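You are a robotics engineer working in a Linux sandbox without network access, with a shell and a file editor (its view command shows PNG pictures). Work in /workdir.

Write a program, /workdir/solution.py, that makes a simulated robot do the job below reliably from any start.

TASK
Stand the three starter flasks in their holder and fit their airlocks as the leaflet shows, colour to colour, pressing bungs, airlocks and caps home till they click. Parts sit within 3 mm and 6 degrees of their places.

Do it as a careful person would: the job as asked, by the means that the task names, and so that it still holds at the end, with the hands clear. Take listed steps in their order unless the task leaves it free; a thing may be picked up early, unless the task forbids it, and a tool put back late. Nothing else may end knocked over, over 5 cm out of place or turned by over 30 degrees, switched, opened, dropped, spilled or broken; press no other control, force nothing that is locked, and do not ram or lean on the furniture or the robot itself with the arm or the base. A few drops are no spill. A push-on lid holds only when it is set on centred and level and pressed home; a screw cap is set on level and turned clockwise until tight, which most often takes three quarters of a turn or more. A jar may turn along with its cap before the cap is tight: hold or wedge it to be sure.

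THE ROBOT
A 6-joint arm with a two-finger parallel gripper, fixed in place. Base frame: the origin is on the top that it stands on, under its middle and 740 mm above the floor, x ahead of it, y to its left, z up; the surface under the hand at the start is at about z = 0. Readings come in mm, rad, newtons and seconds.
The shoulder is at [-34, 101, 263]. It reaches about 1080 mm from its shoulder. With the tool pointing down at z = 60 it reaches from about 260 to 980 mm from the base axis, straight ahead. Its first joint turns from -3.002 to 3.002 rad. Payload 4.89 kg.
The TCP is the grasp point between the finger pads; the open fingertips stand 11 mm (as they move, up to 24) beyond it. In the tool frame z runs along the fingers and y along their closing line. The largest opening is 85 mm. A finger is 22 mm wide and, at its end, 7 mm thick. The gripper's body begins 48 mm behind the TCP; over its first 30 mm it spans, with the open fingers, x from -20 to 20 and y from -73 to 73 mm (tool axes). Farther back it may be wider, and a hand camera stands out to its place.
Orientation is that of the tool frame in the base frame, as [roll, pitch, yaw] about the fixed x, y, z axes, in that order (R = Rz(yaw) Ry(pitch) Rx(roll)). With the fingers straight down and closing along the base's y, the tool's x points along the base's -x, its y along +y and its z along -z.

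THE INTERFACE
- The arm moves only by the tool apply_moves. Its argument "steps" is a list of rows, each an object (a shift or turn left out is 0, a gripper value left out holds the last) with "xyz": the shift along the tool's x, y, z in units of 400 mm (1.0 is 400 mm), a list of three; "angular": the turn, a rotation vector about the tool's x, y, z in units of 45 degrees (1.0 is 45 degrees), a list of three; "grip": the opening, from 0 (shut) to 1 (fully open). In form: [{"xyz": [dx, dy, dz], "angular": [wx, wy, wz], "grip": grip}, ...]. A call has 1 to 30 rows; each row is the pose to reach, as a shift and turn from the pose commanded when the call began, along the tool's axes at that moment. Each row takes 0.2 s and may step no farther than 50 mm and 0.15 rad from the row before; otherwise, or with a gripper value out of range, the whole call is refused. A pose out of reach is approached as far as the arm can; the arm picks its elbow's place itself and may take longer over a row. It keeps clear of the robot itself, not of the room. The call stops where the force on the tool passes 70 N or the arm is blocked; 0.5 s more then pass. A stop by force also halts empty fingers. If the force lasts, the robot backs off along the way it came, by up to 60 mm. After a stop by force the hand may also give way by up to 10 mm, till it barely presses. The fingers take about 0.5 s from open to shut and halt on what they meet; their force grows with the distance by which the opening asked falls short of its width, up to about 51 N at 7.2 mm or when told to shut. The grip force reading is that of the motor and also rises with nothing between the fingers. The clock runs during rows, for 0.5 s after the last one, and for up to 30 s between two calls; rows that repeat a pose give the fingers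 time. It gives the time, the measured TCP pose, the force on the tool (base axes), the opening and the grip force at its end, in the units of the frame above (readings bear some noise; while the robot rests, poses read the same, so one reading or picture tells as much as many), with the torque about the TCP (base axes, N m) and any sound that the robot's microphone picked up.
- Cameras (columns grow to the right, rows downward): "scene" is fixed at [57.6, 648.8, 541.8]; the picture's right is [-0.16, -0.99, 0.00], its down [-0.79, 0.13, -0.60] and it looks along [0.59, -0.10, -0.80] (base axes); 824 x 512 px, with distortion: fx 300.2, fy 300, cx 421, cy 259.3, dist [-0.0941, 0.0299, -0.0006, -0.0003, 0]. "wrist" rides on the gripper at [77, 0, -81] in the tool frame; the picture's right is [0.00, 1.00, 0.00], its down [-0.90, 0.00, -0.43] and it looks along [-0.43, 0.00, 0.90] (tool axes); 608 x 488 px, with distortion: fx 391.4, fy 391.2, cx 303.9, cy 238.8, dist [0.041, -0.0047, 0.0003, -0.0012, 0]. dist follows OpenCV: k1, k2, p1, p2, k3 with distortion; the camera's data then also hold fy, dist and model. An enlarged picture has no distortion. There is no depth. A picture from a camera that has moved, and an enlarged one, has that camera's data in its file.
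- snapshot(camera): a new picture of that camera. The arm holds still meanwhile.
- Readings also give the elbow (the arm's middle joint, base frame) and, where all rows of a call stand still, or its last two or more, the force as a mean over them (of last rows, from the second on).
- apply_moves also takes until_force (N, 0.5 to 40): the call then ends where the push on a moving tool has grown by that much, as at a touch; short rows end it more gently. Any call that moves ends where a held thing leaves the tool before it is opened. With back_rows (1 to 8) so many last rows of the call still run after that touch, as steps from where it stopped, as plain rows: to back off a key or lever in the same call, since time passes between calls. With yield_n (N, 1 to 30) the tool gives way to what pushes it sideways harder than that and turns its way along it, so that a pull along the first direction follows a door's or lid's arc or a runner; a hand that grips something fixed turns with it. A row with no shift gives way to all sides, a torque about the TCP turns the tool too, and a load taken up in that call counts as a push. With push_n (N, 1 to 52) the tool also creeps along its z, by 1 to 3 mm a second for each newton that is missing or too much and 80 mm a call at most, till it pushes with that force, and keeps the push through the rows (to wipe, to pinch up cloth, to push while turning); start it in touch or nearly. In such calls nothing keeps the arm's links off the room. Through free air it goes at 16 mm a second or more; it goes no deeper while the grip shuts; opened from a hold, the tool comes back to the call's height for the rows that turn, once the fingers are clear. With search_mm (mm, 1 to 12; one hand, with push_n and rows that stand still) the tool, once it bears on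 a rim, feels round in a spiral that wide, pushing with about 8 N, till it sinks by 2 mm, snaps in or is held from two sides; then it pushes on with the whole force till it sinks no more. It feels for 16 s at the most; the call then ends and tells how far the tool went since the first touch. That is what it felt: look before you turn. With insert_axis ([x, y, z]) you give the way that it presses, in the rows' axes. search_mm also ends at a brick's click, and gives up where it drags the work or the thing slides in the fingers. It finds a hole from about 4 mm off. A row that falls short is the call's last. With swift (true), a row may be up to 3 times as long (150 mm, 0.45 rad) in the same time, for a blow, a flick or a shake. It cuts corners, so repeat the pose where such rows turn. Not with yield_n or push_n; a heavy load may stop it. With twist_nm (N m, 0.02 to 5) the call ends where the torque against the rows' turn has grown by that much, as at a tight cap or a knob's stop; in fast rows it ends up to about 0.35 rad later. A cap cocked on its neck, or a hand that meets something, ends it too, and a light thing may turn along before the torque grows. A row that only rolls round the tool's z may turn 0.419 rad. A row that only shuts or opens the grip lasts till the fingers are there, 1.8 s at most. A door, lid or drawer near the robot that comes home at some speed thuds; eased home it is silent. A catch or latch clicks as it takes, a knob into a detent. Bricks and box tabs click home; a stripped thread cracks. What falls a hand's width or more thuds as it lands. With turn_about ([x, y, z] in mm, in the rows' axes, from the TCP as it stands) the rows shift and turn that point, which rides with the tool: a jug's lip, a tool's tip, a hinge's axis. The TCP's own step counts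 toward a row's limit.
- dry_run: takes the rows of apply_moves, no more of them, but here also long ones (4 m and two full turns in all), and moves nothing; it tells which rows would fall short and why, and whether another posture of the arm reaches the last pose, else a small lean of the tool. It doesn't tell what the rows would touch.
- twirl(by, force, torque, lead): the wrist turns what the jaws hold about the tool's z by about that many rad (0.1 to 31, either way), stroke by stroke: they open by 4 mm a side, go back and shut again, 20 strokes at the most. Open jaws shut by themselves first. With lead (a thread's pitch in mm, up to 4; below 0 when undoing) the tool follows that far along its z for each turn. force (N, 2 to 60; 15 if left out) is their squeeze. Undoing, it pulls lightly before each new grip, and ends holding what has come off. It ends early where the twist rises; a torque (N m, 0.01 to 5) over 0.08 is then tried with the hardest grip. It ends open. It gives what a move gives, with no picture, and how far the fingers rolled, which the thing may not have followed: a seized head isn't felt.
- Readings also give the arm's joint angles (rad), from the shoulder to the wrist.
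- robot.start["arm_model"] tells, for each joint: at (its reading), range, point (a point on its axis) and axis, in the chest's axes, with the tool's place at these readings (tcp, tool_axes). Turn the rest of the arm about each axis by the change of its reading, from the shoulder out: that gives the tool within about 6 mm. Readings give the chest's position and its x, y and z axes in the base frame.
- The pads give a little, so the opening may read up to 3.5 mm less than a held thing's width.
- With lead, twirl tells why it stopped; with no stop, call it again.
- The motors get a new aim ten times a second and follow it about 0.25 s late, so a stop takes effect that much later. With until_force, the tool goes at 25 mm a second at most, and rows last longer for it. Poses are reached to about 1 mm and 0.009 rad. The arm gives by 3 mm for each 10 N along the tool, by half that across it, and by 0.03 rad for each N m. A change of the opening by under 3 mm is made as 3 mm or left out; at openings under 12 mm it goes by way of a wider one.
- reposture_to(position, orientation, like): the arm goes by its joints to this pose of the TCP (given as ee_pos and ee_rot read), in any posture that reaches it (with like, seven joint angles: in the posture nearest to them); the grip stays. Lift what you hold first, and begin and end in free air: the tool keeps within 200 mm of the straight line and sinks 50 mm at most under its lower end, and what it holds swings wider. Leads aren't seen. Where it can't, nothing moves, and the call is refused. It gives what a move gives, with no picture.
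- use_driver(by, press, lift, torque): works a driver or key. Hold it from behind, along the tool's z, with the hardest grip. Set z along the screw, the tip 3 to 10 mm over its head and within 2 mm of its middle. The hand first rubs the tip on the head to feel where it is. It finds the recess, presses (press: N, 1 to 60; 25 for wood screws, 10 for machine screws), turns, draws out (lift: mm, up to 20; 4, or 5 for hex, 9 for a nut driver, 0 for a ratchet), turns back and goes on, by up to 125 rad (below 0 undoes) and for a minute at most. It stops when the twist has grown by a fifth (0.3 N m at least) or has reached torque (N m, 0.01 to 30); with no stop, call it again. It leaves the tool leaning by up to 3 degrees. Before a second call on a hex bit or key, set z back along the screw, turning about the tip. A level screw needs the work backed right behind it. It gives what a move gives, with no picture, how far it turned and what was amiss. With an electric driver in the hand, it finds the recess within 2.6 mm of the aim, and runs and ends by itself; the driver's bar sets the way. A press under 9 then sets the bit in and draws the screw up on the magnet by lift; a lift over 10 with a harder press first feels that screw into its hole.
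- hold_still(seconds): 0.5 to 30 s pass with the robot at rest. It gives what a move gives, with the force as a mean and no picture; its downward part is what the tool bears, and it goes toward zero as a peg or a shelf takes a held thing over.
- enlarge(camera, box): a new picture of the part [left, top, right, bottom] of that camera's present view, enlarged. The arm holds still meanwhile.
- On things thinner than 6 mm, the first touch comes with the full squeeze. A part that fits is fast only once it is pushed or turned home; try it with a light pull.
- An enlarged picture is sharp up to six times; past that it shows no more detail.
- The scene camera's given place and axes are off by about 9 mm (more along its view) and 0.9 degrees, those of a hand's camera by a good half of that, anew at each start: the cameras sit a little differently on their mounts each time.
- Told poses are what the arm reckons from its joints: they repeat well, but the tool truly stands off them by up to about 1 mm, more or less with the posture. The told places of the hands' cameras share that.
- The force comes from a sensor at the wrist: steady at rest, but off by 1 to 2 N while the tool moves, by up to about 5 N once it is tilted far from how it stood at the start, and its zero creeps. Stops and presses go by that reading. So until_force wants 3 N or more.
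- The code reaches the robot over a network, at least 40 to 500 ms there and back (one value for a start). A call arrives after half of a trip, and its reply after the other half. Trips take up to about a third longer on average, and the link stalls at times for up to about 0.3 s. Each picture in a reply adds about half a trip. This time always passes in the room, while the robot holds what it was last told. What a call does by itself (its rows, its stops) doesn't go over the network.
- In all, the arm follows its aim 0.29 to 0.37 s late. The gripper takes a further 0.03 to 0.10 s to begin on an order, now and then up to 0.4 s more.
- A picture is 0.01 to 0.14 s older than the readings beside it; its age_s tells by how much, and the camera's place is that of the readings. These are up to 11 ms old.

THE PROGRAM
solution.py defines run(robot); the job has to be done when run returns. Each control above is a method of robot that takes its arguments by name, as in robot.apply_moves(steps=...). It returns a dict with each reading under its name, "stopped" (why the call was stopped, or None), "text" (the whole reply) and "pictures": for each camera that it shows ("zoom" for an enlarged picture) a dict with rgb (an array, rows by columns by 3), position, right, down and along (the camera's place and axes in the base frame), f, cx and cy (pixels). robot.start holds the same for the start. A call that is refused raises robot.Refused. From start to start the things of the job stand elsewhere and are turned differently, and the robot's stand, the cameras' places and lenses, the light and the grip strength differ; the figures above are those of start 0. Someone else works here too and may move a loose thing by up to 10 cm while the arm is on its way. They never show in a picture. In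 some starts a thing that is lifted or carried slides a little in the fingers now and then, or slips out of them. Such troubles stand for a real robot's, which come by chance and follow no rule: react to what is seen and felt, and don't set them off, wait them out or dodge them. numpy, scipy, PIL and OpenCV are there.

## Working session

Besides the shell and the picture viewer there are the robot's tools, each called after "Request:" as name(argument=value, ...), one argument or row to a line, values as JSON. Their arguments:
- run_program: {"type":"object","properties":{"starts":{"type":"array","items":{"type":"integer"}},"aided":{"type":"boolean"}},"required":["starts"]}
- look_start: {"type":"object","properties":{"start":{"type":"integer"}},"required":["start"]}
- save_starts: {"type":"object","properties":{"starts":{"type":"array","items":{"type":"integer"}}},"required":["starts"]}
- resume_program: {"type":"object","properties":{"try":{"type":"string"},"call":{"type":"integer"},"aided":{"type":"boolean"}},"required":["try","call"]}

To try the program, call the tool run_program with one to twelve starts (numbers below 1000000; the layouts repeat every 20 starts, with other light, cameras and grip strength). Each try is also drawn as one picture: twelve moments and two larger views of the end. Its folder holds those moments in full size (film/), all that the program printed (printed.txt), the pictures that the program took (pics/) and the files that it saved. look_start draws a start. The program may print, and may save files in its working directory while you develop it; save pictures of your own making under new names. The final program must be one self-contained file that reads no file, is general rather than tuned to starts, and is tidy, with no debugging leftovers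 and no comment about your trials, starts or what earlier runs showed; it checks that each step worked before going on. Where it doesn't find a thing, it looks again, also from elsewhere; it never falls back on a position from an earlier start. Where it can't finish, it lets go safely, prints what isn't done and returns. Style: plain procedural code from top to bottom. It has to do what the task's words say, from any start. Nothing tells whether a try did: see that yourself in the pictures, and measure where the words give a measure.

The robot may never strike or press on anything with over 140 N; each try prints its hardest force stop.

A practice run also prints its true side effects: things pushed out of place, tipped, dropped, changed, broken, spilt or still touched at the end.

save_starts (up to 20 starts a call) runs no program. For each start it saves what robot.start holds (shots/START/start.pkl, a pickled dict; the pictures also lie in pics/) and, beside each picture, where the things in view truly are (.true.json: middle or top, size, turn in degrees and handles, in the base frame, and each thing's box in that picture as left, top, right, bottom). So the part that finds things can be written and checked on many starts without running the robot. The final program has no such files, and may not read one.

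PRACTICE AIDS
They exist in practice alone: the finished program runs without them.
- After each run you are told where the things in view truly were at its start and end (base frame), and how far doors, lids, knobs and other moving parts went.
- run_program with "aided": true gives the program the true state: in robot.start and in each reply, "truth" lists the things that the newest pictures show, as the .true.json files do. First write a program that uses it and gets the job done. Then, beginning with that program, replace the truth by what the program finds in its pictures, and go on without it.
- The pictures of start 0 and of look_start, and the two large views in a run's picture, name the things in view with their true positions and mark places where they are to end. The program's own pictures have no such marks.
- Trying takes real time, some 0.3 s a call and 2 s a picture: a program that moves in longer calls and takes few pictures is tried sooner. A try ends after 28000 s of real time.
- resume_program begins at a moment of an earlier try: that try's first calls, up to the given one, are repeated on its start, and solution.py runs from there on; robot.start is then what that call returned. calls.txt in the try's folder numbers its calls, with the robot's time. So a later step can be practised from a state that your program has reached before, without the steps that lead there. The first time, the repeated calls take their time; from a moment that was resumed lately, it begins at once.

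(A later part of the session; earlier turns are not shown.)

Request:
run_program(
  starts=[1175,1176,1177,1180,1183,1184],
  aided=true,
)

```text
start 1175: the program ran to its end; ended at 654 s after 422 calls; force stops 0; side effects: none; picture: runs/135_start1175/film.png
truly, at the start (base frame, mm): red taped flask middle [447.0, 385.0, 70.0], turned -64.0 degrees; white airlock bell middle [138.0, 962.0, 21.0], turned 99.0 degrees; yellow taped flask middle [118.0, 437.0, 70.0], turned 105.0 degrees; white airlock bell middle [333.0, 545.0, 21.0], turned -144.0 degrees; blue taped flask middle [267.0, 169.0, 70.0], turned 116.0 degrees; white airlock bell middle [105.0, 707.0, 21.0], turned -54.0 degrees; red bung middle [185.0, 845.0, 16.0], turned -90.0 degrees; red banded airlock middle [-33.0, 869.0, 17.0], turned -174.0 degrees; red dust cap middle [109.0, 623.0, 6.0], turned -146.0 degrees; yellow bung middle [318.0, 917.0, 16.0], turned 63.0 degrees; yellow banded airlock middle [231.0, 630.0, 25.0], turned 110.0 degrees; yellow dust cap middle [164.0, 778.0, 6.0], turned -161.0 degrees; blue bung middle [124.0, 539.0, 16.0], turned 143.0 degrees; blue banded airlock middle [352.0, 779.0, 17.0], turned 113.0 degrees; blue dust cap middle [446.0, 836.0, 6.0], turned -22.0 degrees; airlock leaflet middle [-76.0, 520.0, 133.0], turned 86.0 degrees
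truly, at the end (base frame, mm): red taped flask middle [244.0, 432.0, 76.0], turned -45.0 degrees; white airlock bell middle [236.0, 550.0, 187.0], turned -1.0 degrees; yellow taped flask middle [241.0, 543.0, 78.0], turned 104.0 degrees; white airlock bell middle [243.0, 648.0, 185.0], turned -133.0 degrees; blue taped flask middle [243.0, 648.0, 76.0], turned -145.0 degrees; white airlock bell middle [246.0, 430.0, 185.0], turned -71.0 degrees; red bung middle [244.0, 432.0, 142.0], turned -116.0 degrees; red banded airlock middle [244.0, 432.0, 177.0], turned 35.0 degrees; red dust cap middle [244.0, 432.0, 221.0], turned 177.0 degrees; yellow bung middle [238.0, 547.0, 144.0], turned 115.0 degrees; yellow banded airlock middle [236.0, 549.0, 179.0], turned -29.0 degrees; yellow dust cap middle [58.0, 664.0, 6.0], turned -22.0 degrees; blue bung middle [243.0, 648.0, 142.0], turned 130.0 degrees; blue banded airlock middle [243.0, 648.0, 177.0], turned -4.0 degrees; blue dust cap middle [243.0, 648.0, 221.0], turned 45.0 degrees
bell: it did not go in
INJECT 326 yellow cap at [238.  78.  36.]
yellow cap: it slipped from the fingers
INJECT 342 yellow cap at [137.  69. 239.]
yellow cap: the arm was stopped on its way (out of reach)
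yellow cap: there is no room to take it
yellow cap: there is no room to take it
yellow cap: there is no room to take it
yellow cap: there is no room to take it
Not done: yellow cap
The yellow flask leans by 4.7 degrees in its pocket; its middle is 4.5 mm off its place.

start 1176: the program ran to its end; ended at 627 s after 385 calls; force stops 0; side effects: none; picture: runs/135_start1176/film.png
truly, at the start (base frame, mm): red taped flask middle [373.0, 252.0, 70.0], turned -106.0 degrees; white airlock bell middle [109.0, 917.0, 21.0], turned 95.0 degrees; yellow taped flask middle [49.0, 553.0, 70.0], turned 83.0 degrees; white airlock bell middle [16.0, 692.0, 21.0], turned -10.0 degrees; blue taped flask middle [52.0, 396.0, 70.0], turned -71.0 degrees; white airlock bell middle [262.0, 860.0, 21.0], turned -73.0 degrees; red bung middle [71.0, 651.0, 16.0], turned 25.0 degrees; red banded airlock middle [114.0, 837.0, 17.0], turned -87.0 degrees; red dust cap middle [310.0, 620.0, 6.0], turned 147.0 degrees; yellow bung middle [132.0, 778.0, 16.0], turned -10.0 degrees; yellow banded airlock middle [70.0, 718.0, 17.0], turned 92.0 degrees; yellow dust cap middle [297.0, 743.0, 6.0], turned -147.0 degrees; blue bung middle [410.0, 943.0, 16.0], turned -180.0 degrees; blue banded airlock middle [237.0, 807.0, 17.0], turned 125.0 degrees; blue dust cap middle [103.0, 874.0, 6.0], turned -86.0 degrees; airlock leaflet middle [-144.0, 508.0, 133.0], turned 92.0 degrees
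truly, at the end (base frame, mm): red taped flask middle [192.0, 432.0, 76.0], turned -71.0 degrees; white airlock bell middle [189.0, 551.0, 187.0], turned 70.0 degrees; yellow taped flask middle [192.0, 544.0, 78.0], turned 59.0 degrees; white airlock bell middle [192.0, 434.0, 185.0], turned -43.0 degrees; blue taped flask middle [193.0, 648.0, 76.0], turned -55.0 degrees; white airlock bell middle [193.0, 647.0, 185.0], turned -67.0 degrees; red bung middle [192.0, 432.0, 142.0], turned 0.0 degrees; red banded airlock middle [192.0, 432.0, 177.0], turned -139.0 degrees; red dust cap middle [192.0, 432.0, 221.0], turned 170.0 degrees; yellow bung middle [190.0, 549.0, 144.0], turned -10.0 degrees; yellow banded airlock middle [189.0, 551.0, 179.0], turned 4.0 degrees; yellow dust cap middle [187.0, 554.0, 223.0], turned -162.0 degrees; blue bung middle [193.0, 648.0, 142.0], turned -74.0 degrees; blue banded airlock middle [193.0, 648.0, 177.0], turned 165.0 degrees; blue dust cap middle [193.0, 648.0, 221.0], turned -145.0 degrees
INJECT 218 yellow bell at [377.  84.  67.]
bell: it slipped from the fingers
INJECT 242 yellow bell at [ 11.   3. 220.]
bell: it slipped from the fingers
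INJECT 282 red bell at [-108.   -0.  217.]
bell: it slipped from the fingers
All three flasks stand in the holder with their airlocks fitted.
The yellow flask leans by 4.6 degrees in its pocket; its middle is 4.9 mm off its place.

start 1177: the program ran to its end; ended at 678 s after 416 calls; force stops 0; side effects: none; picture: runs/135_start1177/film.png
truly, at the start (base frame, mm): red taped flask middle [-6.0, 394.0, 70.0], turned 9.0 degrees; white airlock bell middle [337.0, 773.0, 21.0], turned -2.0 degrees; yellow taped flask middle [129.0, 314.0, 70.0], turned 72.0 degrees; white airlock bell middle [174.0, 932.0, 21.0], turned -174.0 degrees; blue taped flask middle [-34.0, 225.0, 70.0], turned 94.0 degrees; white airlock bell middle [229.0, 754.0, 21.0], turned 131.0 degrees; red bung middle [169.0, 875.0, 16.0], turned 176.0 degrees; red banded airlock middle [58.0, 655.0, 17.0], turned 155.0 degrees; red dust cap middle [-22.0, 587.0, 6.0], turned -170.0 degrees; yellow bung middle [121.0, 803.0, 16.0], turned -29.0 degrees; yellow banded airlock middle [-41.0, 717.0, 17.0], turned 71.0 degrees; yellow dust cap middle [385.0, 655.0, 6.0], turned 56.0 degrees; blue bung middle [232.0, 452.0, 16.0], turned -45.0 degrees; blue banded airlock middle [-11.0, 496.0, 17.0], turned -22.0 degrees; blue dust cap middle [-200.0, 897.0, 6.0], turned 19.0 degrees; airlock leaflet middle [-191.0, 540.0, 133.0], turned 90.0 degrees
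truly, at the end (base frame, mm): red taped flask middle [144.0, 433.0, 76.0], turned -9.0 degrees; white airlock bell middle [142.0, 647.0, 185.0], turned 4.0 degrees; yellow taped flask middle [141.0, 544.0, 78.0], turned 149.0 degrees; white airlock bell middle [135.0, 552.0, 187.0], turned 61.0 degrees; blue taped flask middle [143.0, 648.0, 76.0], turned 12.0 degrees; white airlock bell middle [144.0, 432.0, 185.0], turned 130.0 degrees; red bung middle [144.0, 433.0, 142.0], turned 169.0 degrees; red banded airlock middle [144.0, 433.0, 177.0], turned 43.0 degrees; red dust cap middle [144.0, 433.0, 221.0], turned 153.0 degrees; yellow bung middle [138.0, 548.0, 144.0], turned -25.0 degrees; yellow banded airlock middle [137.0, 550.0, 179.0], turned 4.0 degrees; yellow dust cap middle [135.0, 553.0, 223.0], turned 72.0 degrees; blue bung middle [143.0, 648.0, 142.0], turned -60.0 degrees; blue banded airlock middle [143.0, 648.0, 177.0], turned 145.0 degrees; blue dust cap middle [143.0, 648.0, 221.0], turned 79.0 degrees
INJECT 105 yellow bung at [  8.   8. 169.]
yellow bung: it slipped from the fingers
INJECT 159 blue airlock at [-45. 154. 143.]
blue airlock: the arm was stopped on its way (out of reach)
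INJECT 188 yellow airlock at [177. 184.  32.]
yellow airlock: it slipped from the fingers
INJECT 260 yellow bell at [390. -32.  51.]
bell: it slipped from the fingers
All three flasks stand in the holder with their airlocks fitted.
The yellow flask leans by 4.3 degrees in its pocket; its middle is 5.1 mm off its place.

start 1180: the program ran to its end; ended at 722 s after 471 calls; force stops 0; side effects: st bung red on the floor; picture: runs/135_start1180/film.png
truly, at the start (base frame, mm): red taped flask middle [358.0, 443.0, 70.0], turned -66.0 degrees; white airlock bell middle [355.0, 734.0, 21.0], turned -94.0 degrees; yellow taped flask middle [48.0, 235.0, 70.0], turned -85.0 degrees; white airlock bell middle [190.0, 725.0, 21.0], turned 113.0 degrees; blue taped flask middle [355.0, 239.0, 70.0], turned -109.0 degrees; white airlock bell middle [253.0, 834.0, 21.0], turned 175.0 degrees; red bung middle [307.0, 884.0, 16.0], turned -151.0 degrees; red banded airlock middle [29.0, 585.0, 17.0], turned -156.0 degrees; red dust cap middle [117.0, 711.0, 6.0], turned 88.0 degrees; yellow bung middle [126.0, 875.0, 16.0], turned -176.0 degrees; yellow banded airlock middle [68.0, 434.0, 17.0], turned -171.0 degrees; yellow dust cap middle [182.0, 780.0, 6.0], turned -75.0 degrees; blue bung middle [91.0, 615.0, 16.0], turned -131.0 degrees; blue banded airlock middle [197.0, 612.0, 25.0], turned -57.0 degrees; blue dust cap middle [193.0, 852.0, 6.0], turned 75.0 degrees; airlock leaflet middle [-128.0, 454.0, 133.0], turned 93.0 degrees
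truly, at the end (base frame, mm): red taped flask middle [193.0, 383.0, 76.0], turned -62.0 degrees; white airlock bell middle [193.0, 598.0, 185.0], turned -71.0 degrees; yellow taped flask middle [191.0, 494.0, 79.0], turned -31.0 degrees; white airlock bell middle [190.0, 725.0, 21.0], turned 113.0 degrees; blue taped flask middle [193.0, 598.0, 76.0], turned -56.0 degrees; white airlock bell middle [185.0, 500.0, 187.0], turned 170.0 degrees; red banded airlock middle [29.0, 585.0, 17.0], turned -156.0 degrees; red dust cap middle [117.0, 711.0, 6.0], turned 88.0 degrees; yellow bung middle [188.0, 498.0, 144.0], turned 159.0 degrees; yellow banded airlock middle [186.0, 500.0, 179.0], turned -28.0 degrees; yellow dust cap middle [184.0, 502.0, 223.0], turned -83.0 degrees; blue bung middle [193.0, 598.0, 142.0], turned -141.0 degrees; blue banded airlock middle [193.0, 598.0, 177.0], turned -63.0 degrees; blue dust cap middle [193.0, 598.0, 221.0], turned 67.0 degrees
INJECT 131 red bung at [ 393. -115.   61.]
red bung: it slipped from the fingers
INJECT 175 red bung at [-259. -241.  142.]
red bung: the arm was stopped on its way (out of reach)
red bung: it was not found
red bung: it was not found
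red bung: it was not found
red bung: it was not found
red bung: it was not found
INJECT 325 blue bell at [106.  -1. 216.]
bell: it slipped from the fingers
bell: it did not go in
Not done: red bung, red airlock, red bell, red cap
The yellow flask leans by 4.4 degrees in its pocket; its middle is 4.8 mm off its place.

start 1183: the program ran to its end; ended at 674 s after 410 calls; force stops 0; side effects: none; picture: runs/135_start1183/film.png
truly, at the start (base frame, mm): red taped flask middle [320.0, 476.0, 70.0], turned -90.0 degrees; white airlock bell middle [321.0, 753.0, 21.0], turned 43.0 degrees; yellow taped flask middle [40.0, 406.0, 70.0], turned 128.0 degrees; white airlock bell middle [93.0, 698.0, 21.0], turned 109.0 degrees; blue taped flask middle [73.0, 221.0, 70.0], turned -52.0 degrees; white airlock bell middle [340.0, 708.0, 21.0], turned -31.0 degrees; red bung middle [132.0, 807.0, 16.0], turned -111.0 degrees; red banded airlock middle [-163.0, 856.0, 17.0], turned 125.0 degrees; red dust cap middle [81.0, 532.0, 6.0], turned 19.0 degrees; yellow bung middle [235.0, 811.0, 16.0], turned 20.0 degrees; yellow banded airlock middle [-14.0, 570.0, 17.0], turned 172.0 degrees; yellow dust cap middle [366.0, 625.0, 6.0], turned 26.0 degrees; blue bung middle [147.0, 721.0, 16.0], turned -104.0 degrees; blue banded airlock middle [191.0, 610.0, 25.0], turned -94.0 degrees; blue dust cap middle [108.0, 879.0, 6.0], turned 166.0 degrees
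truly, at the end (base frame, mm): red taped flask middle [191.0, 383.0, 76.0], turned -89.0 degrees; white airlock bell middle [184.0, 501.0, 187.0], turned 31.0 degrees; yellow taped flask middle [189.0, 494.0, 78.0], turned 126.0 degrees; white airlock bell middle [189.0, 385.0, 185.0], turned 93.0 degrees; blue taped flask middle [190.0, 599.0, 76.0], turned -13.0 degrees; white airlock bell middle [189.0, 598.0, 185.0], turned -1.0 degrees; red bung middle [191.0, 383.0, 142.0], turned -139.0 degrees; red banded airlock middle [191.0, 383.0, 177.0], turned -31.0 degrees; red dust cap middle [191.0, 383.0, 221.0], turned -13.0 degrees; yellow bung middle [185.0, 497.0, 144.0], turned 15.0 degrees; yellow banded airlock middle [184.0, 499.0, 179.0], turned -32.0 degrees; yellow dust cap middle [181.0, 502.0, 223.0], turned 34.0 degrees; blue bung middle [190.0, 599.0, 142.0], turned -112.0 degrees; blue banded airlock middle [190.0, 599.0, 177.0], turned -54.0 degrees; blue dust cap middle [190.0, 599.0, 221.0], turned 158.0 degrees
INJECT 112 yellow bung at [320. -45.  46.]
yellow bung: it slipped from the fingers
INJECT 227 blue bell at [107.   1. 216.]
bell: it slipped from the fingers
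All three flasks stand in the holder with their airlocks fitted.
The yellow flask leans by 4.4 degrees in its pocket; its middle is 5.7 mm off its place.

start 1184: the program ran to its end; ended at 779 s after 384 calls; force stops 0; side effects: none; picture: runs/135_start1184/film.png
truly, at the start (base frame, mm): red taped flask middle [1006.0, -309.0, 70.0], turned -111.0 degrees; white airlock bell middle [372.0, -313.0, 21.0], turned -36.0 degrees; yellow taped flask middle [838.0, -378.0, 70.0], turned -21.0 degrees; white airlock bell middle [405.0, -500.0, 21.0], turned 10.0 degrees; blue taped flask middle [1009.0, -155.0, 70.0], turned -78.0 degrees; white airlock bell middle [573.0, -280.0, 21.0], turned -109.0 degrees; red bung middle [526.0, -82.0, 16.0], turned 104.0 degrees; red banded airlock middle [471.0, -206.0, 17.0], turned 95.0 degrees; red dust cap middle [479.0, -286.0, 6.0], turned 59.0 degrees; yellow bung middle [733.0, -380.0, 16.0], turned -132.0 degrees; yellow banded airlock middle [659.0, -248.0, 25.0], turned -127.0 degrees; yellow dust cap middle [635.0, -88.0, 6.0], turned 29.0 degrees; blue bung middle [724.0, -70.0, 16.0], turned -85.0 degrees; blue banded airlock middle [448.0, -367.0, 17.0], turned -107.0 degrees; blue dust cap middle [391.0, -573.0, 6.0], turned 86.0 degrees
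truly, at the end (base frame, mm): red taped flask middle [867.0, -257.0, 76.0], turned -166.0 degrees; white airlock bell middle [651.0, -258.0, 185.0], turned -4.0 degrees; yellow taped flask middle [756.0, -259.0, 79.0], turned -7.0 degrees; white airlock bell middle [747.0, -264.0, 187.0], turned 37.0 degrees; blue taped flask middle [651.0, -258.0, 76.0], turned -144.0 degrees; white airlock bell middle [868.0, -257.0, 185.0], turned -100.0 degrees; red bung middle [867.0, -257.0, 142.0], turned 98.0 degrees; red banded airlock middle [867.0, -257.0, 177.0], turned 115.0 degrees; red dust cap middle [867.0, -257.0, 221.0], turned 89.0 degrees; yellow bung middle [752.0, -262.0, 144.0], turned -133.0 degrees; yellow banded airlock middle [750.0, -264.0, 179.0], turned 126.0 degrees; yellow dust cap middle [747.0, -266.0, 223.0], turned 21.0 degrees; blue bung middle [651.0, -258.0, 142.0], turned -100.0 degrees; blue banded airlock middle [651.0, -258.0, 177.0], turned 173.0 degrees; blue dust cap middle [651.0, -258.0, 221.0], turned 108.0 degrees
blue flask: the fingers did not take it
INJECT 134 yellow bung at [  9.   6. 170.]
yellow bung: it slipped from the fingers
INJECT 283 blue bell at [109.   1. 216.]
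bell: it slipped from the fingers
INJECT 345 blue cap at [109.   0. 235.]
blue cap: it slipped from the fingers
All three flasks stand in the holder with their airlocks fitted.
The yellow flask leans by 4.4 degrees in its pocket; its middle is 5.7 mm off its place.
```

```bash
cd /workdir; cat runs/135_start1175/full.txt | tail -30; cat dev/p4_plan.py
```

```text
    393 t610.3 n2  p [244.  431.9 252.5] off [-1.5 -1.4 -0.5] F [ 0.2 -1.5 -1.2] T [0.22, 0.04, 0.02] w 40.8 h [244.  431.6 228.7]  
    394 t612.1 n4 {'until_force': 5} p [244.9 432.5 246.4] off [0. 0. 0.] F [-0.1 -1.3 -1. ] T [0.17, 0.04, 0.0] w 40.8 h [244.9 432.  222.6]  stopped in row 4: the force on the tool changed by as much a
    395 t613.6 n3 {'until_force': 5} p [244.6 431.1 247.1] off [0. 0. 0.] F [ 0.3 -1.  -1.5] T [0.15, 0.06, -0.01] w 40.8 h [244.6 430.9 223.3]  stopped in row 3: the force on the tool changed by as much a
    396 t615.0 n3 {'until_force': 5} p [245.9 432.2 247.8] off [0. 0. 0.] F [ 0.6 -1.  -0.9] T [0.15, 0.08, -0.01] w 40.8 h [245.9 431.8 224. ]  stopped in row 3: the force on the tool changed by as much a
    397 t616.5 n3 {'until_force': 5} p [246.  433.3 247.8] off [0. 0. 0.] F [ 0.7 -1.2 -0.2] T [0.2, 0.06, -0.01] w 40.8 h [246.  432.9 224. ]  stopped in row 3: the force on the tool changed by as much a
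    398 t618.2 n3 {'until_force': 5} p [244.4 430.8 239.1] off [0. 0. 0.] F [-0.2 -0.3 -4.5] T [0.2, 0.0, 0.01] w 40.8 h [244.4 430.4 215.3] snap stopped in row 3: the force on the tool changed by as much a
    399 t619.1 n1  p [244.4 430.8 239.1] off [0. 0. 0.] F [ 0.7 -0.7 -4.5] T [0.29, 0.14, -0.01] w 40.8 h [244.4 430.4 215.3]  
    400 t620.2 n1  p [244.3 430.9 240.4] off [-0.1  0.1  1.3] F [ 0.2 -1.  -1.5] T [0.14, 0.04, -0.01] w 59.5  
    401 t621.9 n5  p [244.1 430.4 309.9] off [ 0.1 -0.6  0.8] F [-0.1 -1.  -1.7] T [0.15, 0.0, -0.01] w 59.5  
  done clicked [red cap est [245.9 430.7 220.7] tilt 0.4 err [ 0.9 -0.3 -0.3] true tilt 0 z [215.0, 227.0]]
    403 t624.5 n8  p [326.2 382.5 227.8] off [-0.1  0.2  1. ] F [ 0.7  0.2 -0.9] T [0.03, 0.14, 0.02] w 59.2  
    405 t627.5 n10  p [353.5 444.1 219. ] off [ 0.4 -0.8  0.6] F [ 0.4  0.3 -0.4] T [0.01, 0.08, -0.02] w 59.5  
  FLASK red 406 [-1.8 -2. ] 2.7 true [ 0.3 -1.1] [245.0, 431.0, 76.0] 0 bell [247.0, 429.0, 185.0]
    407 t634.4 n23  p [306.9 372.2 119.2] off [-0.2 -1.   1.2] F [ 0.6 -0.2 -1.2] T [0.08, 0.13, 0.01] w 0.0  
    408 t635.6 n3  p [295.  384.8  72.1] off [ 0.1 -0.6  1.3] F [ 0.2  0.  -1.2] T [0.07, 0.05, 0.01] w 0.0  
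    409 t637.2 n1 {'until_force': 4} p [288.7 389.5  52.2] off [-0.6 -0.5  1.3] F [ 0.2  0.2 -0.8] T [0.01, 0.04, 0.01] w 0.0  
    410 t639.0 n6 {'until_force': 6} p [285.9 393.2  52.6] off [ 0.5 -0.8  1.7] F [ 2.7 -0.9  1.2] T [0.08, 0.07, -0.01] w 0.0  
    411 t640.4 n3  p [287.1 391.5  52.3] off [-0.5 -0.5  1.4] F [ 0.5  0.  -1.2] T [0.05, 0.1, 0.01] w 0.0  
    412 t642.0 n5  p [305.  375.4 117.9] off [-0.4 -0.4  1.2] F [ 0.2 -0.5 -1.2] T [0.1, 0.06, -0.03] w 0.0  
    413 t643.4 n3  p [309.1 392.1 236.1] off [-0.3 -0.5  1.3] F [ 0.  -0.3 -1.4] T [0.06, 0.04, -0.04] w 0.0  
    415 t645.9 n8  p [308.9 466.  235.9] off [-0.3 -0.   1.1] F [-0.4 -0.9 -1.3] T [0.12, -0.02, -0.05] w 0.0  
  FLASK red 416 [-1.  -0.5] 1.1 true [-0.1  0.4] [244.0, 432.0, 76.0] 0 bell [246.0, 430.0, 185.0]
    417 t647.8 n4  p [323.9 621.2 231.4] off [0.3 0.1 0.3] F [ 0.1 -0.1 -1. ] T [0.06, 0.03, -0.02] w 0.0  
    419 t651.4 n13  p [178.5 679.9 235.3] off [ 0.4 -0.1 -0.2] F [-0.4 -1.8 -1.5] T [0.21, -0.13, 0.12] w 0.0  
  FLASK blue 420 [-0.5  0.3] 0.6 true [-0.5  0.6] [243.0, 648.0, 76.0] 0 bell [243.0, 648.0, 185.0]
    421 t654.0 n8  p [198.8 563.8 478.1] off [-0.   0.1  0.7] F [-0.2 -1.8 -2. ] T [0.19, -0.09, 0.08] w 0.0  
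END red tilt 0 [6.0, 146.0] centre in holder [-0.5  0.4 76. ] est [-0.7 -1.8 75. ]
END yellow tilt 4 [4.0, 153.0] centre in holder [ 2.5  3.  78. ] est [ 3.6  0.5 78.7]
END blue tilt 0 [6.0, 146.0] centre in holder [-0.5  0.6 76. ] est [-0.1 -0.7 75.7]
cpu 104


# ---------------------------------------------------------------- planning

STEPS = ("flask", "bung", "airlock", "bell", "cap")
SEATS = {"flask": 0.0, "bung": 120.0, "airlock": 124.0, "bell": 158.0, "cap": 209.0}  # over the flask's bottom
# Ways to hold a part: (its width there, the lowest height that the fingertips reach, how far they reach past its axis,
# the hand's leans from that axis in degrees, a drawback).
HOLDS = {
    "flask": [(35, 113, 14, (0, 15, 30, 45), 0)],
    "bung": [(38, 22, 0, (0, 12, 24, 36), 0), (38, 22, 5, (50, 65, 80), 20)],
    "airlock": [(33.5, 52, 9, (45, 60, 75, 90), 0), (33.5, 66, 9, (45, 60, 75, 90), 8), (33.5, 38, 9, (60, 75, 90), 8),
                (33.5, 76, 0, (0, 20), 0), (33.5, 44, 9, (105, 120, 135), 20), (33.5, 58, 4, (60, 75, 90, 105, 120), 25)],
    "bell": [(21.5, 33, 0, (0,), 0), (21.5, 32, 0, (12,), 12), (21.5, 30, 0, (24, 36), 12), (21.5, 29, 3.5, (50, 65), 30)],
    "cap": [(41, 1.5, 0, (0, 12, 24, 36), 0), (41, 1.5, 5, (50, 65), 20)],
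}
# Further ways, only to draw a part out of a corner or in from the edge of the arm's reach, or to turn it over.
MAKESHIFT_HOLDS = {
    "flask": [(35, 113, 7, (45, 53, 60), 10), (35, 101, 9, (75, 90, 105, 120), 30), (59, 60, 9, (75, 90, 105), 70),
              (35, 116, -5, (60,), 90), (35, 116, -11, (60,), 120)],
    "bung": [(29, 6, 5, (90, 105, 120, 135), 30)],
    "airlock": [(33.5, 82, 9, (60, 75, 90, 105), 45), (33.5, 82, 4, (60, 75, 90, 105), 55), (8.5, 2, 5, (75, 90, 105), 60)],
    "bell": [(21.5, 22, 3.5, (50, 65), 10), (21.5, 12, 5, (75, 90, 105, 120, 135), 30)],
    "cap": [(41, -15, 7, (120, 135), 30)],
}
# The flasks are a tight fit. In the middle pocket one comes to rest leaning: (shift, turn) in the holder's axes.
POCKET_FIT = {"red": ((0, 0.7, 0), (0, 0, 0)), "yellow": ((-1.8, -1.7, 2.8), (-0.058, 0.061, 0)),
              "blue": ((0, 0, 0), (0, 0, 0))}
STAND_OFF, HOVER = 70.0, 46.0
ONE_FINGER = 30.0  # the opening at which one finger goes into an airlock and the other stays outside


def part_named(kind, colour):
    return next(part for part in S.parts if (part["kind"], part["colour"]) == (kind, colour))


def column(colour):
    return [thing for thing in known_things() if thing["colour"] == colour and thing["state"] == "fitted"]


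def seat_of(part):
    """The part as it is to end: in or on its flask once that stands, and else where that flask is to stand."""
    base = part_named("flask", part["colour"])
    if base["state"] != "fitted":
        shift, twist = POCKET_FIT[part["colour"]]
        base = {"o": to_world(S.holder, np.add(shift, (pocket_x(part["colour"]), 0, POCKET_FLOOR))),
                "R": S.holder["R"] @ turn(twist)}
    return dict(part, o=on_axis(base, SEATS[part["kind"]]), R=base["R"], state="fitted", drawback=0)


def release_pose(grasp, goal):
    """Where a part is let go. The fingers don't fit into an airlock, so a bell is let go from the rim's height:
    plumb over its seat, and a little uphill of that where the airlock leans."""
    if goal["kind"] == "bell" and goal["state"] == "fitted":
        rim = SEATS["airlock"] + CONES["airlock"][-1][2] - SEATS["bell"]
        return dict(goal, o=goal["o"] + (rim + 2 - grasp["lowest"]) * unit(UP - 0.4 * axis_of(goal)))
    return goal


def grasps_for(part, holds):
    """The part's pose in the tool's axes, for each way to hold it."""
    grasps = []
    for hold in holds:
        width, lowest, past, leans, drawback = hold
        for lean in np.radians(np.union1d(leans, np.negative(leans))):
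            R = turn([0, np.pi + lean, 0])
            x = 6 * np.sign(lean) * (past < 7)
            height = lowest + past * abs(np.cos(lean)) + (11 - abs(x)) * abs(np.sin(lean))
            grip = np.array([x, 0, fingertip(width) - past])
            cost = drawback + (0 if part["kind"] == "airlock" else 15 * abs(lean))
            grasps.append(dict(part, o=grip - height * R[:, 2], R=R, lowest=lowest, height=height, width=width, cost=cost,
                               firm=hold in HOLDS[part["kind"]]))
    return sorted(grasps, key=lambda grasp: grasp["cost"])


def end_grasps(part):
    """The same for taking a short part that lies on its side by its two ends."""
    length = length_of(part)
    return [dict(part, o=np.array([x, side * length / 2, fingertip(length) - 7]), R=turn([side * np.pi / 2, 0, 0]),
                 lowest=0, height=length / 2, width=length, cost=70, firm=False)
            for x in (0, -6, 6) for side in (-1, 1) if length < 60 and abs(axis_of(part)[2]) < 0.5]


def hand_pose(pose, grasp, spins=0.0):
    """The tool's pose that brings a grasped part to a pose, turned about its own axis by each of the spins."""
    R = pose["R"] @ turn(np.multiply.outer(spins, UP)) @ grasp["R"].T
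    return pose["o"] - R @ grasp["o"], R


def crowding(p, R, opening, held, touching, least):
    """For rows of tool poses: a cost that grows near things and near the joints' limits; infinite if too near."""
    q = joints_for(p, R)
    cost, valid = np.full(len(q), np.inf), in_range(q)
    if valid.any():
        q = q[valid]
        fingers, rest = clearance(q, opening, held, touching)
        cramp = np.maximum(0.25 - np.minimum(q - JOINT_LOW, JOINT_HIGH - q), 0).sum(1)
        cost[valid] = (np.interp(fingers - least, (-2, 0, 6), (70, 18, 0), left=np.inf)
                       + np.interp(rest, (3, 7, 28), (70, 21, 0), left=np.inf)
                       + np.interp(elbow_room(q), (0, 14), (40, 0), left=np.inf) + 60 * cramp)
    return cost


def way_up(pose):
    """The way in which a part is lifted from a pose: along its axis or plumb, and away from the robot's plate."""
    out = axis_of(pose) if pose["state"] == "fitted" or is_upright(pose) else UP
    points = to_world(pose, skin(pose))
    gaps = (points - np.clip(points, *PLATE)) * (1, 1, 0)
    if pose["state"] == "loose" and gaps.any() and np.linalg.norm(gaps, axis=1).min() < 22:
        return unit(out + unit(gaps.mean(0)))
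    return out


def plan_reach(part, pose, grasp, spins=np.arange(48) * np.pi / 24):
    """The best way for the hand to be at a part's pose: free to come or go empty, and free to go or come loaded."""
    fitted = pose["state"] == "fitted"
    touching = [part] + (column(part["colour"]) if fitted else [])
    supports = touching + [S.holder] + S.fixtures
    out, width = way_up(pose), grasp["width"]
    p, R = hand_pose(pose, grasp, spins)
    cost = 8 * angle_between(R[..., 2], -UP) + crowding(p, R, width, None, touching, 2)
    if fitted and part["kind"] == "flask":  # it will be turned either way in its pocket
        cost = np.max([np.roll(cost, k) for k in range(-2, 3)], 0)
    least, i = -2, cost.argmin()
    if pose is part and np.isfinite(cost[i]):  # it may stay as close to things as it is now
        least = min(least, clearance(joints_for(p[i:i + 1], R[i:i + 1]), width, grasp, supports)[0][0] - 2)
    for height in (HOVER, HOVER / 2, 8):
        live = np.isfinite(cost)
        if not live.any():
            return None
        cost[live] += crowding(p[live] + height * out, R[live], width, grasp, supports, least) / 3
    live = np.isfinite(cost)
    p, R, spins, cost = p[live], R[live], spins[live], cost[live]
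    best = None
    for spare, rise, drawback in ((18, 0, 0), (18, 1, 4), (9, 0, 14), (9, 1, 18), (5.5, 0, 45)):
        if len(p) and (best is None or best["cost"] > cost.min() + drawback):
            away = STAND_OFF * unit(rise * UP - R[..., 2])
            total = cost + drawback + np.max([crowding(p + share * away, R, width + spare, None, touching, 2)
                                              for share in (0, 0.15, 0.35, 0.6, 1)], 0)
            detours = np.linalg.norm((joints_for(p, R) - joints_for(S.aim_p, S.aim_R)) * JOINT_LEVER, axis=1)
            i = np.argmin(total + detours / 250)
            if total[i] < (np.inf if best is None else best["cost"]):
                best = {"cost": total[i], "spin": spins[i], "away": away[i], "out": out, "opening": width + spare}
    return best


def plan_move(part, goals, least=np.inf):
    """The best (grasp, way to pick the part up, goal) for taking it to one of the goals, or None if none costs less."""
    best = None
    makeshift = goals[0]["state"] == "loose" and (part["kind"] in ("flask", "airlock") or not is_upright(part))
    holds = HOLDS[part["kind"]] + MAKESHIFT_HOLDS[part["kind"]] * makeshift
    for grasp in grasps_for(part, holds) + end_grasps(part) * makeshift:
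        pick = plan_reach(part, part, grasp) if grasp["cost"] < least else None
        for goal in goals:
            cost = np.inf if pick is None else grasp["cost"] + pick["cost"] + goal["drawback"]
            place = plan_reach(part, release_pose(grasp, goal), grasp) if cost < least else None
            if place is not None and cost + place["cost"] < least:
                best, least = (grasp, pick, goal), cost + place["cost"]
    return best


def plan_push(flask, shift):
    """The best way to shift a flask with the shut fingers' tips, just above the holder: the tool's last pose, the
    direction of the push and the way off."""
    goal = dict(flask, o=flask["o"] + shift, R=np.array([unit(shift), np.cross(UP, unit(shift)), UP]).T)
    best = (np.inf,)
    for lean, roll, spin in itertools.product((0.35, 0.6, 0.85), (0, np.pi / 2, -np.pi / 2), 0.45 * np.arange(-2, 3)):
        axes, edge = turn([0, np.pi - lean, 0]) @ turn(roll * UP), 7 if roll else 11
        height = HOLDER_TOP - POCKET_FLOOR + 5 + 2 * edge * np.sin(lean)
        touch = np.array([-np.interp(height, (10, 59.5), (42.2, 29.2)), 0, height])
        tcp = touch - turn([0, np.pi - lean, 0]) @ (-edge, 0, fingertip(0))
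        push = dict(flask, o=-tcp @ axes, R=axes.T, width=0)
        way = plan_reach(flask, goal, push, np.array([spin]))
        if way is not None and (cost := way["cost"] + height + 40 * abs(spin)) < best[0]:
            best = cost, *hand_pose(goal, push, spin), turn(spin * UP) @ unit(shift), way["away"]
    if len(best) == 1:
        raise Trouble("there is no room to centre it")
    return best[1:]


def plan_walk(bell, shift, uphill):
    """The tool's pose that sets the edge of one fingertip on a bell in its airlock, as nearly along a shift as can be.

    The hand leans as little as its reach allows. If it can, it takes the bell by its uphill or downhill side, as asked."""
    seat = seat_of(bell)
    axis = axis_of(seat)
    start = dict(seat, o=seat["o"] - shift / 2, R=np.array([unit(shift), np.cross(axis, unit(shift)), axis]).T)
    flips = (np.pi, 0) if (np.cross(axis, shift)[2] > 0) == uphill else (0, np.pi)
    for (lean, aside), flip, spin in itertools.product(((0.05, 4.3), (0.25, 2), (0.42, 0.5)), flips, (0, 0.45, 0.9)):
        R = turn([0, np.pi, 0]) @ turn([-lean, 0, 0])
        edge = np.array([0, ONE_FINGER / 2, fingertip(ONE_FINGER)])
        touch = dict(bell, o=edge + R @ (0, aside, -length_of(bell)), R=R, width=ONE_FINGER)
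        way = plan_reach(bell, start, touch, flip + np.array([spin, -spin]))
        if way is not None:
            return hand_pose(start, touch, way["spin"])
    raise Trouble("there is no room to centre it")


def free_spots(part):
    """Poses on the bare table at which a part is easy to take and out of the way."""
    grid = to_world(S.holder, grid_of((-400, -240), (400, 300), 0, 20.0)).reshape(-1, 3)
    others = [thing for thing in known_things() if thing is not part] + [seat_of(f) for f in S.parts if f["kind"] == "flask"]
    room = np.min([distance_to(thing, grid + z * UP) for thing in others for z in (10, 100)], 0)
    reach = np.linalg.norm(grid[:, :2], axis=1)
    cost = (4 * np.maximum(110 - room, 0) + 2 * np.maximum(abs(reach - 560) - 120, 0)
            + 0.1 * np.linalg.norm(grid - part["o"], axis=1))
    kind, standing, lying = part["kind"], [], []
    for _ in range(3):
        place = grid[cost.argmin()]
        cost[np.linalg.norm(grid - place, axis=1) < 90] = np.inf
        standing.append(dict(part, o=place, R=np.eye(3), state="loose", drawback=0))
        lying.append(dict(part, o=place + LYING[kind][1] * UP + length_of(part) / 2 * unit(place), state="loose", flat=True,
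                          R=align(UP, rising(-unit(place), LYING[kind][0])), drawback=0 if kind == "airlock" else 60 + 60 * part["moves"]))
    return lying if kind == "airlock" else standing + lying * (not is_upright(part))


def is_in_the_way(part):
    """Whether a loose part lies where a flask is to stand, or would be hard to take once the flasks stand there."""
    points = to_world(part, skin(part))
    flasks = [other for other in S.parts if other["kind"] == "flask" and other["state"] != "fitted" and other is not part]
    if not flasks or distance_to(S.holder, points).min() > 45:
        return False
    if any(distance_to(seat_of(flask), points).min() < 8 for flask in flasks):
        return True
    earlier = [other for other in S.parts if STEPS.index(other["kind"]) < STEPS.index(part["kind"])]
    present = [dict(other) for other in earlier]
    for other in earlier:
        other.update(seat_of(other))
    plan = plan_move(part, [seat_of(part)])
    for other, state in zip(earlier, present):
        other.update(state)
    return bool(earlier) and (plan is None or plan[0]["cost"] + plan[1]["cost"] > 45)
```

View /workdir/runs/135_start1175/film.png

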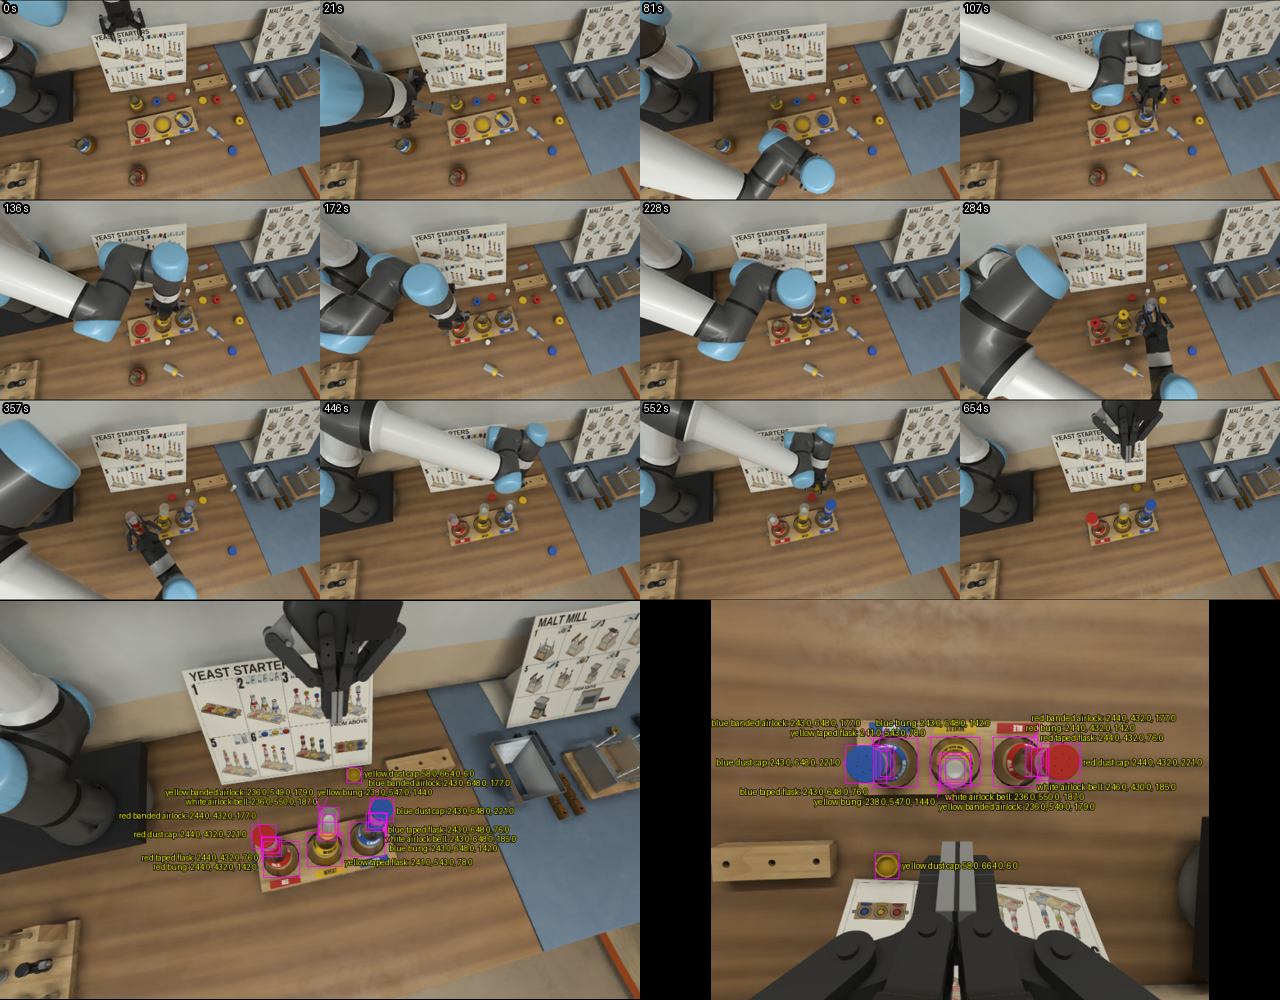

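```bash
cd /workdir; grep -n "" runs/135_start1180/full.txt | sed -n '/INJECT 131/,/INJECT 175/p' | cut -c1-170 | head -70
```

```text
160:INJECT 131 red bung at [ 393. -115.   61.]
161:    132 t245.6 n3  p [307.2 884.3  92.1] off [-1.  -0.3  0.1] F [-1.1 -0.3 -0.4] T [0.05, -0.18, -0.02] w 45.7 h [307.4 883.1  45.3]  
162:    133 t247.1 n3  p [307.2 884.3  92. ] off [-1.  -0.3  0. ] F [-0.7 -0.1  0.1] T [0.0, -0.13, 0.0] w 0.0 h [307.4 883.1  45.2]  
163:  RECOVER red bung 133 [307.2 884.3  92. ] 0.0
164:    134 t248.4 n3  p [307.3 884.  131.3] off [-0.9 -0.6 -0.7] F [-0.7  0.1 -1. ] T [0.0, -0.12, -0.02] w 0.0  
165:  SEARCH red bung 134
166:    135 t250.0 n4  p [307.5 858.8 301.1] off [ 0.  -0.1  0.3] F [-0.7 -0.1 -0.3] T [0.04, -0.14, -0.01] w 0.0  
167:    137 t252.8 n9  p [204.5 856.9 218.2] off [-0.3 -0.6 -0.2] F [ 0.3 -0.5 -0.7] T [0.08, -0.03, 0.03] w 0.0  
168:  FOUND 138 loose [red bung est [266.2 926.7  16. ] tilt 180.0 err [-0.8 -1.3 -0. ] true tilt 180 z [0.0, 32.0]]
169:  plan: none for red bung
170:  plan: none for red bung
171:  plan bell: lean -0 lowest 33 cost 0+0 open 39.5 away [ 0. -0. 70.]
172:== aside bell yellow call 138 t 252.8 cpu 67
173:  plan bell: lean -0 lowest 33 cost 0+0 open 39.5 away [ 0. -0. 70.]
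174:    139 t255.5 n3  p [251.3 833.5 126.8] off [-1.  -0.1 -0.1] F [0.1 0.1 0.9] T [-0.03, -0.01, 0.01] w 40.0  
175:  look 140: moved 0 [bell est [252.5 834.1  21. ] tilt 0.0 err [-0.5  0.1  0. ] true tilt 0 z [0.0, 42.0]]
176:    141 t256.9 n2  p [252.1 834.6  92.3] off [-1.  -0.1 -0.2] F [-0.2  0.   0.5] T [-0.02, -0.04, 0.0] w 40.0  
177:    142 t259.0 n2 {'until_force': 8} p [252.7 833.9  57.1] off [-0.8 -0.3  0. ] F [-0.1 -0.5  0.2] T [0.06, -0.03, 0.01] w 40.0  
178:    143 t260.1 n1  p [252.7 834.   57.3] off [-0.8 -0.2  0.2] F [ 0.  -0.1  0.7] T [-0.02, -0.04, 0.01] w 21.2  
179:    144 t261.4 n3  p [252.7 834.2 102.5] off [-0.8  0.  -0.6] F [ 0.1 -0.3 -0.1] T [0.04, 0.0, 0.0] w 21.2 h [252.4 834.2  45.2]  
180:    145 t264.2 n9  p [372.4 568.6 102.4] off [-0.4 -1.  -0.9] F [-1.   0.8  0.2] T [-0.12, -0.15, 0.0] w 21.2 h [372.4 568.7  45.1]  
181:  load 146: shift [ 0.6  0.2 -1.1] turn [0. 0. 0.] [bell est [372.  569.5  67.1] tilt 0.1 err [ 0.  -0.5  1.1] true tilt 0 z [45.0, 87.0]] [yellow bung est [188.1 497
182:    147 t265.7 n2  p [372.3 569.3  82.5] off [-1.1 -0.4 -0.7] F [0.3 0.  0.4] T [0.0, 0.02, 0.01] w 21.2 h [371.9 570.2  26.3]  
183:    148 t267.8 n3 {'until_force': 4} p [372.6 569.5  57.1] off [0. 0. 0.] F [0.3 0.2 1.1] T [-0.02, 0.0, 0.01] w 21.2 h [372.2 570.4   0.9]  stopped in row 3: the for
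184:    149 t268.9 n1  p [372.6 569.5  57. ] off [ 0.   0.  -0.1] F [ 0.2 -0.1  0.7] T [0.02, 0.01, 0.01] w 40.0  
185:    150 t270.6 n5  p [372.3 569.6 127.6] off [-0.1 -0.2  0.5] F [ 0.1  0.2 -0.2] T [-0.04, 0.0, 0.0] w 40.0  
186:  look 151: moved 0 [bell est [372.4 570.   21. ] tilt 0.0 err [-0.6 -0.  -0. ] true tilt 0 z [0.0, 42.0]]
187:    152 t272.1 n3  p [394.7 543.6 202. ] off [-0.4  0.1  0.4] F [-0.6  0.9 -0.2] T [-0.12, -0.08, 0.02] w 40.0  
188:  done [bell est [372.5 569.7  21. ] tilt 0.0 err [-0.5 -0.3 -0. ] true tilt 0 z [0.0, 42.0]]
189:  plan: none for red bung
190:  plan: none for red bung
191:  plan blue cap: lean -0 lowest 1.5 cost 0+2 open 59 away [-0.  0. 70.]
192:== aside blue cap blue call 153 t 272.1 cpu 69
193:  plan blue cap: lean -0 lowest 1.5 cost 0+2 open 59 away [-0.  0. 70.]
194:    154 t277.9 n12  p [194.3 851.8  93.2] off [ 1.7  1.  -0.5] F [ 0.1 -0.1  0.2] T [0.0, 0.0, 0.01] w 59.0  
195:  look 155: moved 0 [blue cap est [192.2 850.8   6. ] tilt 0.0 err [-0.8 -1.2 -0. ] true tilt 0 z [0.0, 12.0]]
196:    156 t280.1 n2  p [191.5 851.2  59.1] off [ 0.9  1.2 -0.2] F [-0.4 -0.1  0.5] T [0.01, -0.08, 0.0] w 59.0  
197:    157 t282.2 n2 {'until_force': 8} p [192.6 850.4  24.3] off [1.3 0.8 0.4] F [-0.1  0.   0.8] T [-0.02, -0.03, 0.02] w 59.0  
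198:    158 t283.9 n1  p [192.5 850.3  24.4] off [1.2 0.7 0.5] F [0.2 0.1 0.5] T [-0.03, 0.01, 0.02] w 40.0  
199:    159 t285.2 n3  p [192.2 849.8  70.2] off [0.9 0.2 0.3] F [-0.1  0.1 -0.3] T [-0.02, -0.04, 0.01] w 40.0 h [192.2 849.8  45.8]  
200:    160 t289.0 n14  p [392.9 449.4  70.2] off [ 0.1 -0.3 -0.2] F [ 0.2 -0.2  0.5] T [0.02, 0.01, 0.0] w 40.0 h [392.8 449.3  45.8]  
201:  load 161: shift [-0.8 -0.   0. ] turn [ 0. -0.  0.] [blue cap est [393.6 449.6  51.8] tilt 0.3 err [-0.4 -0.4 -0.2] true tilt 0 z [46.0, 58.0]] [blue bung est [192.
202:    162 t290.3 n1  p [391.5 449.5  50.7] off [-0.4 -0.3  0.1] F [ 0.4 -0.2  0.7] T [0.01, 0.02, 0.01] w 40.0 h [392.2 449.6  26.3]  
203:    163 t292.4 n3 {'until_force': 4} p [391.2 449.9  24.4] off [0. 0. 0.] F [-0.8  0.3  2.2] T [-0.07, -0.14, 0.01] w 40.0 h [392. 450.  -0.]  stopped in row 3: the f
204:    164 t293.5 n1  p [391.2 449.8  24.3] off [ 0.  -0.1 -0.1] F [-0.6  0.5  0.9] T [-0.08, -0.1, 0.02] w 59.8  
205:    165 t295.2 n5  p [392.1 450.1  94.8] off [0.7 0.2 0.4] F [ 0.1 -0.1 -0.1] T [0.0, 0.0, -0.02] w 59.8  
206:  look 166: moved 0 [blue cap est [392.4 450.6   6. ] tilt 0.0 err [ 0.4  0.6 -0. ] true tilt 0 z [0.0, 12.0]]
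207:    167 t297.2 n5  p [421.9 434.6 187.2] off [1.1 0.2 0.2] F [-0.7  0.9 -0.4] T [-0.1, -0.1, 0.02] w 59.8  
208:  done [blue cap est [392.5 449.7   6. ] tilt 0.0 err [ 0.5 -0.3 -0. ] true tilt 0 z [0.0, 12.0]]
209:  plan: none for red bung
210:  plan: none for red bung
211:  plan red bung: lean -135 lowest 6 cost 65+59 open 47 away [ 14.7 -47.3  49.5]
212:== aside red bung red call 168 t 297.2 cpu 72
213:  plan red bung: lean -135 lowest 6 cost 65+59 open 47 away [ 14.7 -47.3  49.5]
214:    169 t303.6 n19  p [286.7 863.6  77.4] off [0.7 0.6 0.2] F [-1.7  0.6 -1.7] T [0.1, -0.17, -0.09] w 47.5  
215:  look 170: moved 0 [red bung est [267.7 923.2  16. ] tilt 180.0 err [ 0.7 -4.8 -0. ] true tilt 180 z [0.0, 32.0]]
216:    171 t304.9 n2  p [280.2 884.5  52.8] off [ 0.6  0.8 -0.1] F [-1.9  0.6 -1.2] T [0.05, -0.2, -0.11] w 47.5  
217:    172 t307.0 n2 {'until_force': 8} p [273.6 906.6  28.3] off [1.4 0.6 0.6] F [-1.5  0.6 -1.5] T [0.1, -0.15, -0.08] w 47.5  
218:    173 t308.1 n1  p [273.5 906.4  29.5] off [1.3 0.4 1.8] F [-2.2  0.4  2.5] T [0.06, -0.2, -0.13] w 20.9  
219:    174 t309.4 n3  p [273.3 905.8  73.8] off [ 1.1 -0.2  0.1] F [-1.4  0.7 -2.2] T [0.1, -0.13, -0.08] w 20.9 h [267.9 922.8  76.3]  
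220:    175 t315.8 n25  p [450.3 239.8 154.3] off [ 0.6  0.4 -0.6] F [1.3 2.9 1.2] T [-0.07, -0.05, 0.26] w 20.9 h [447.6 237.6 136.7]  
221:INJECT 175 red bung at [-259. -241.  142.]
```

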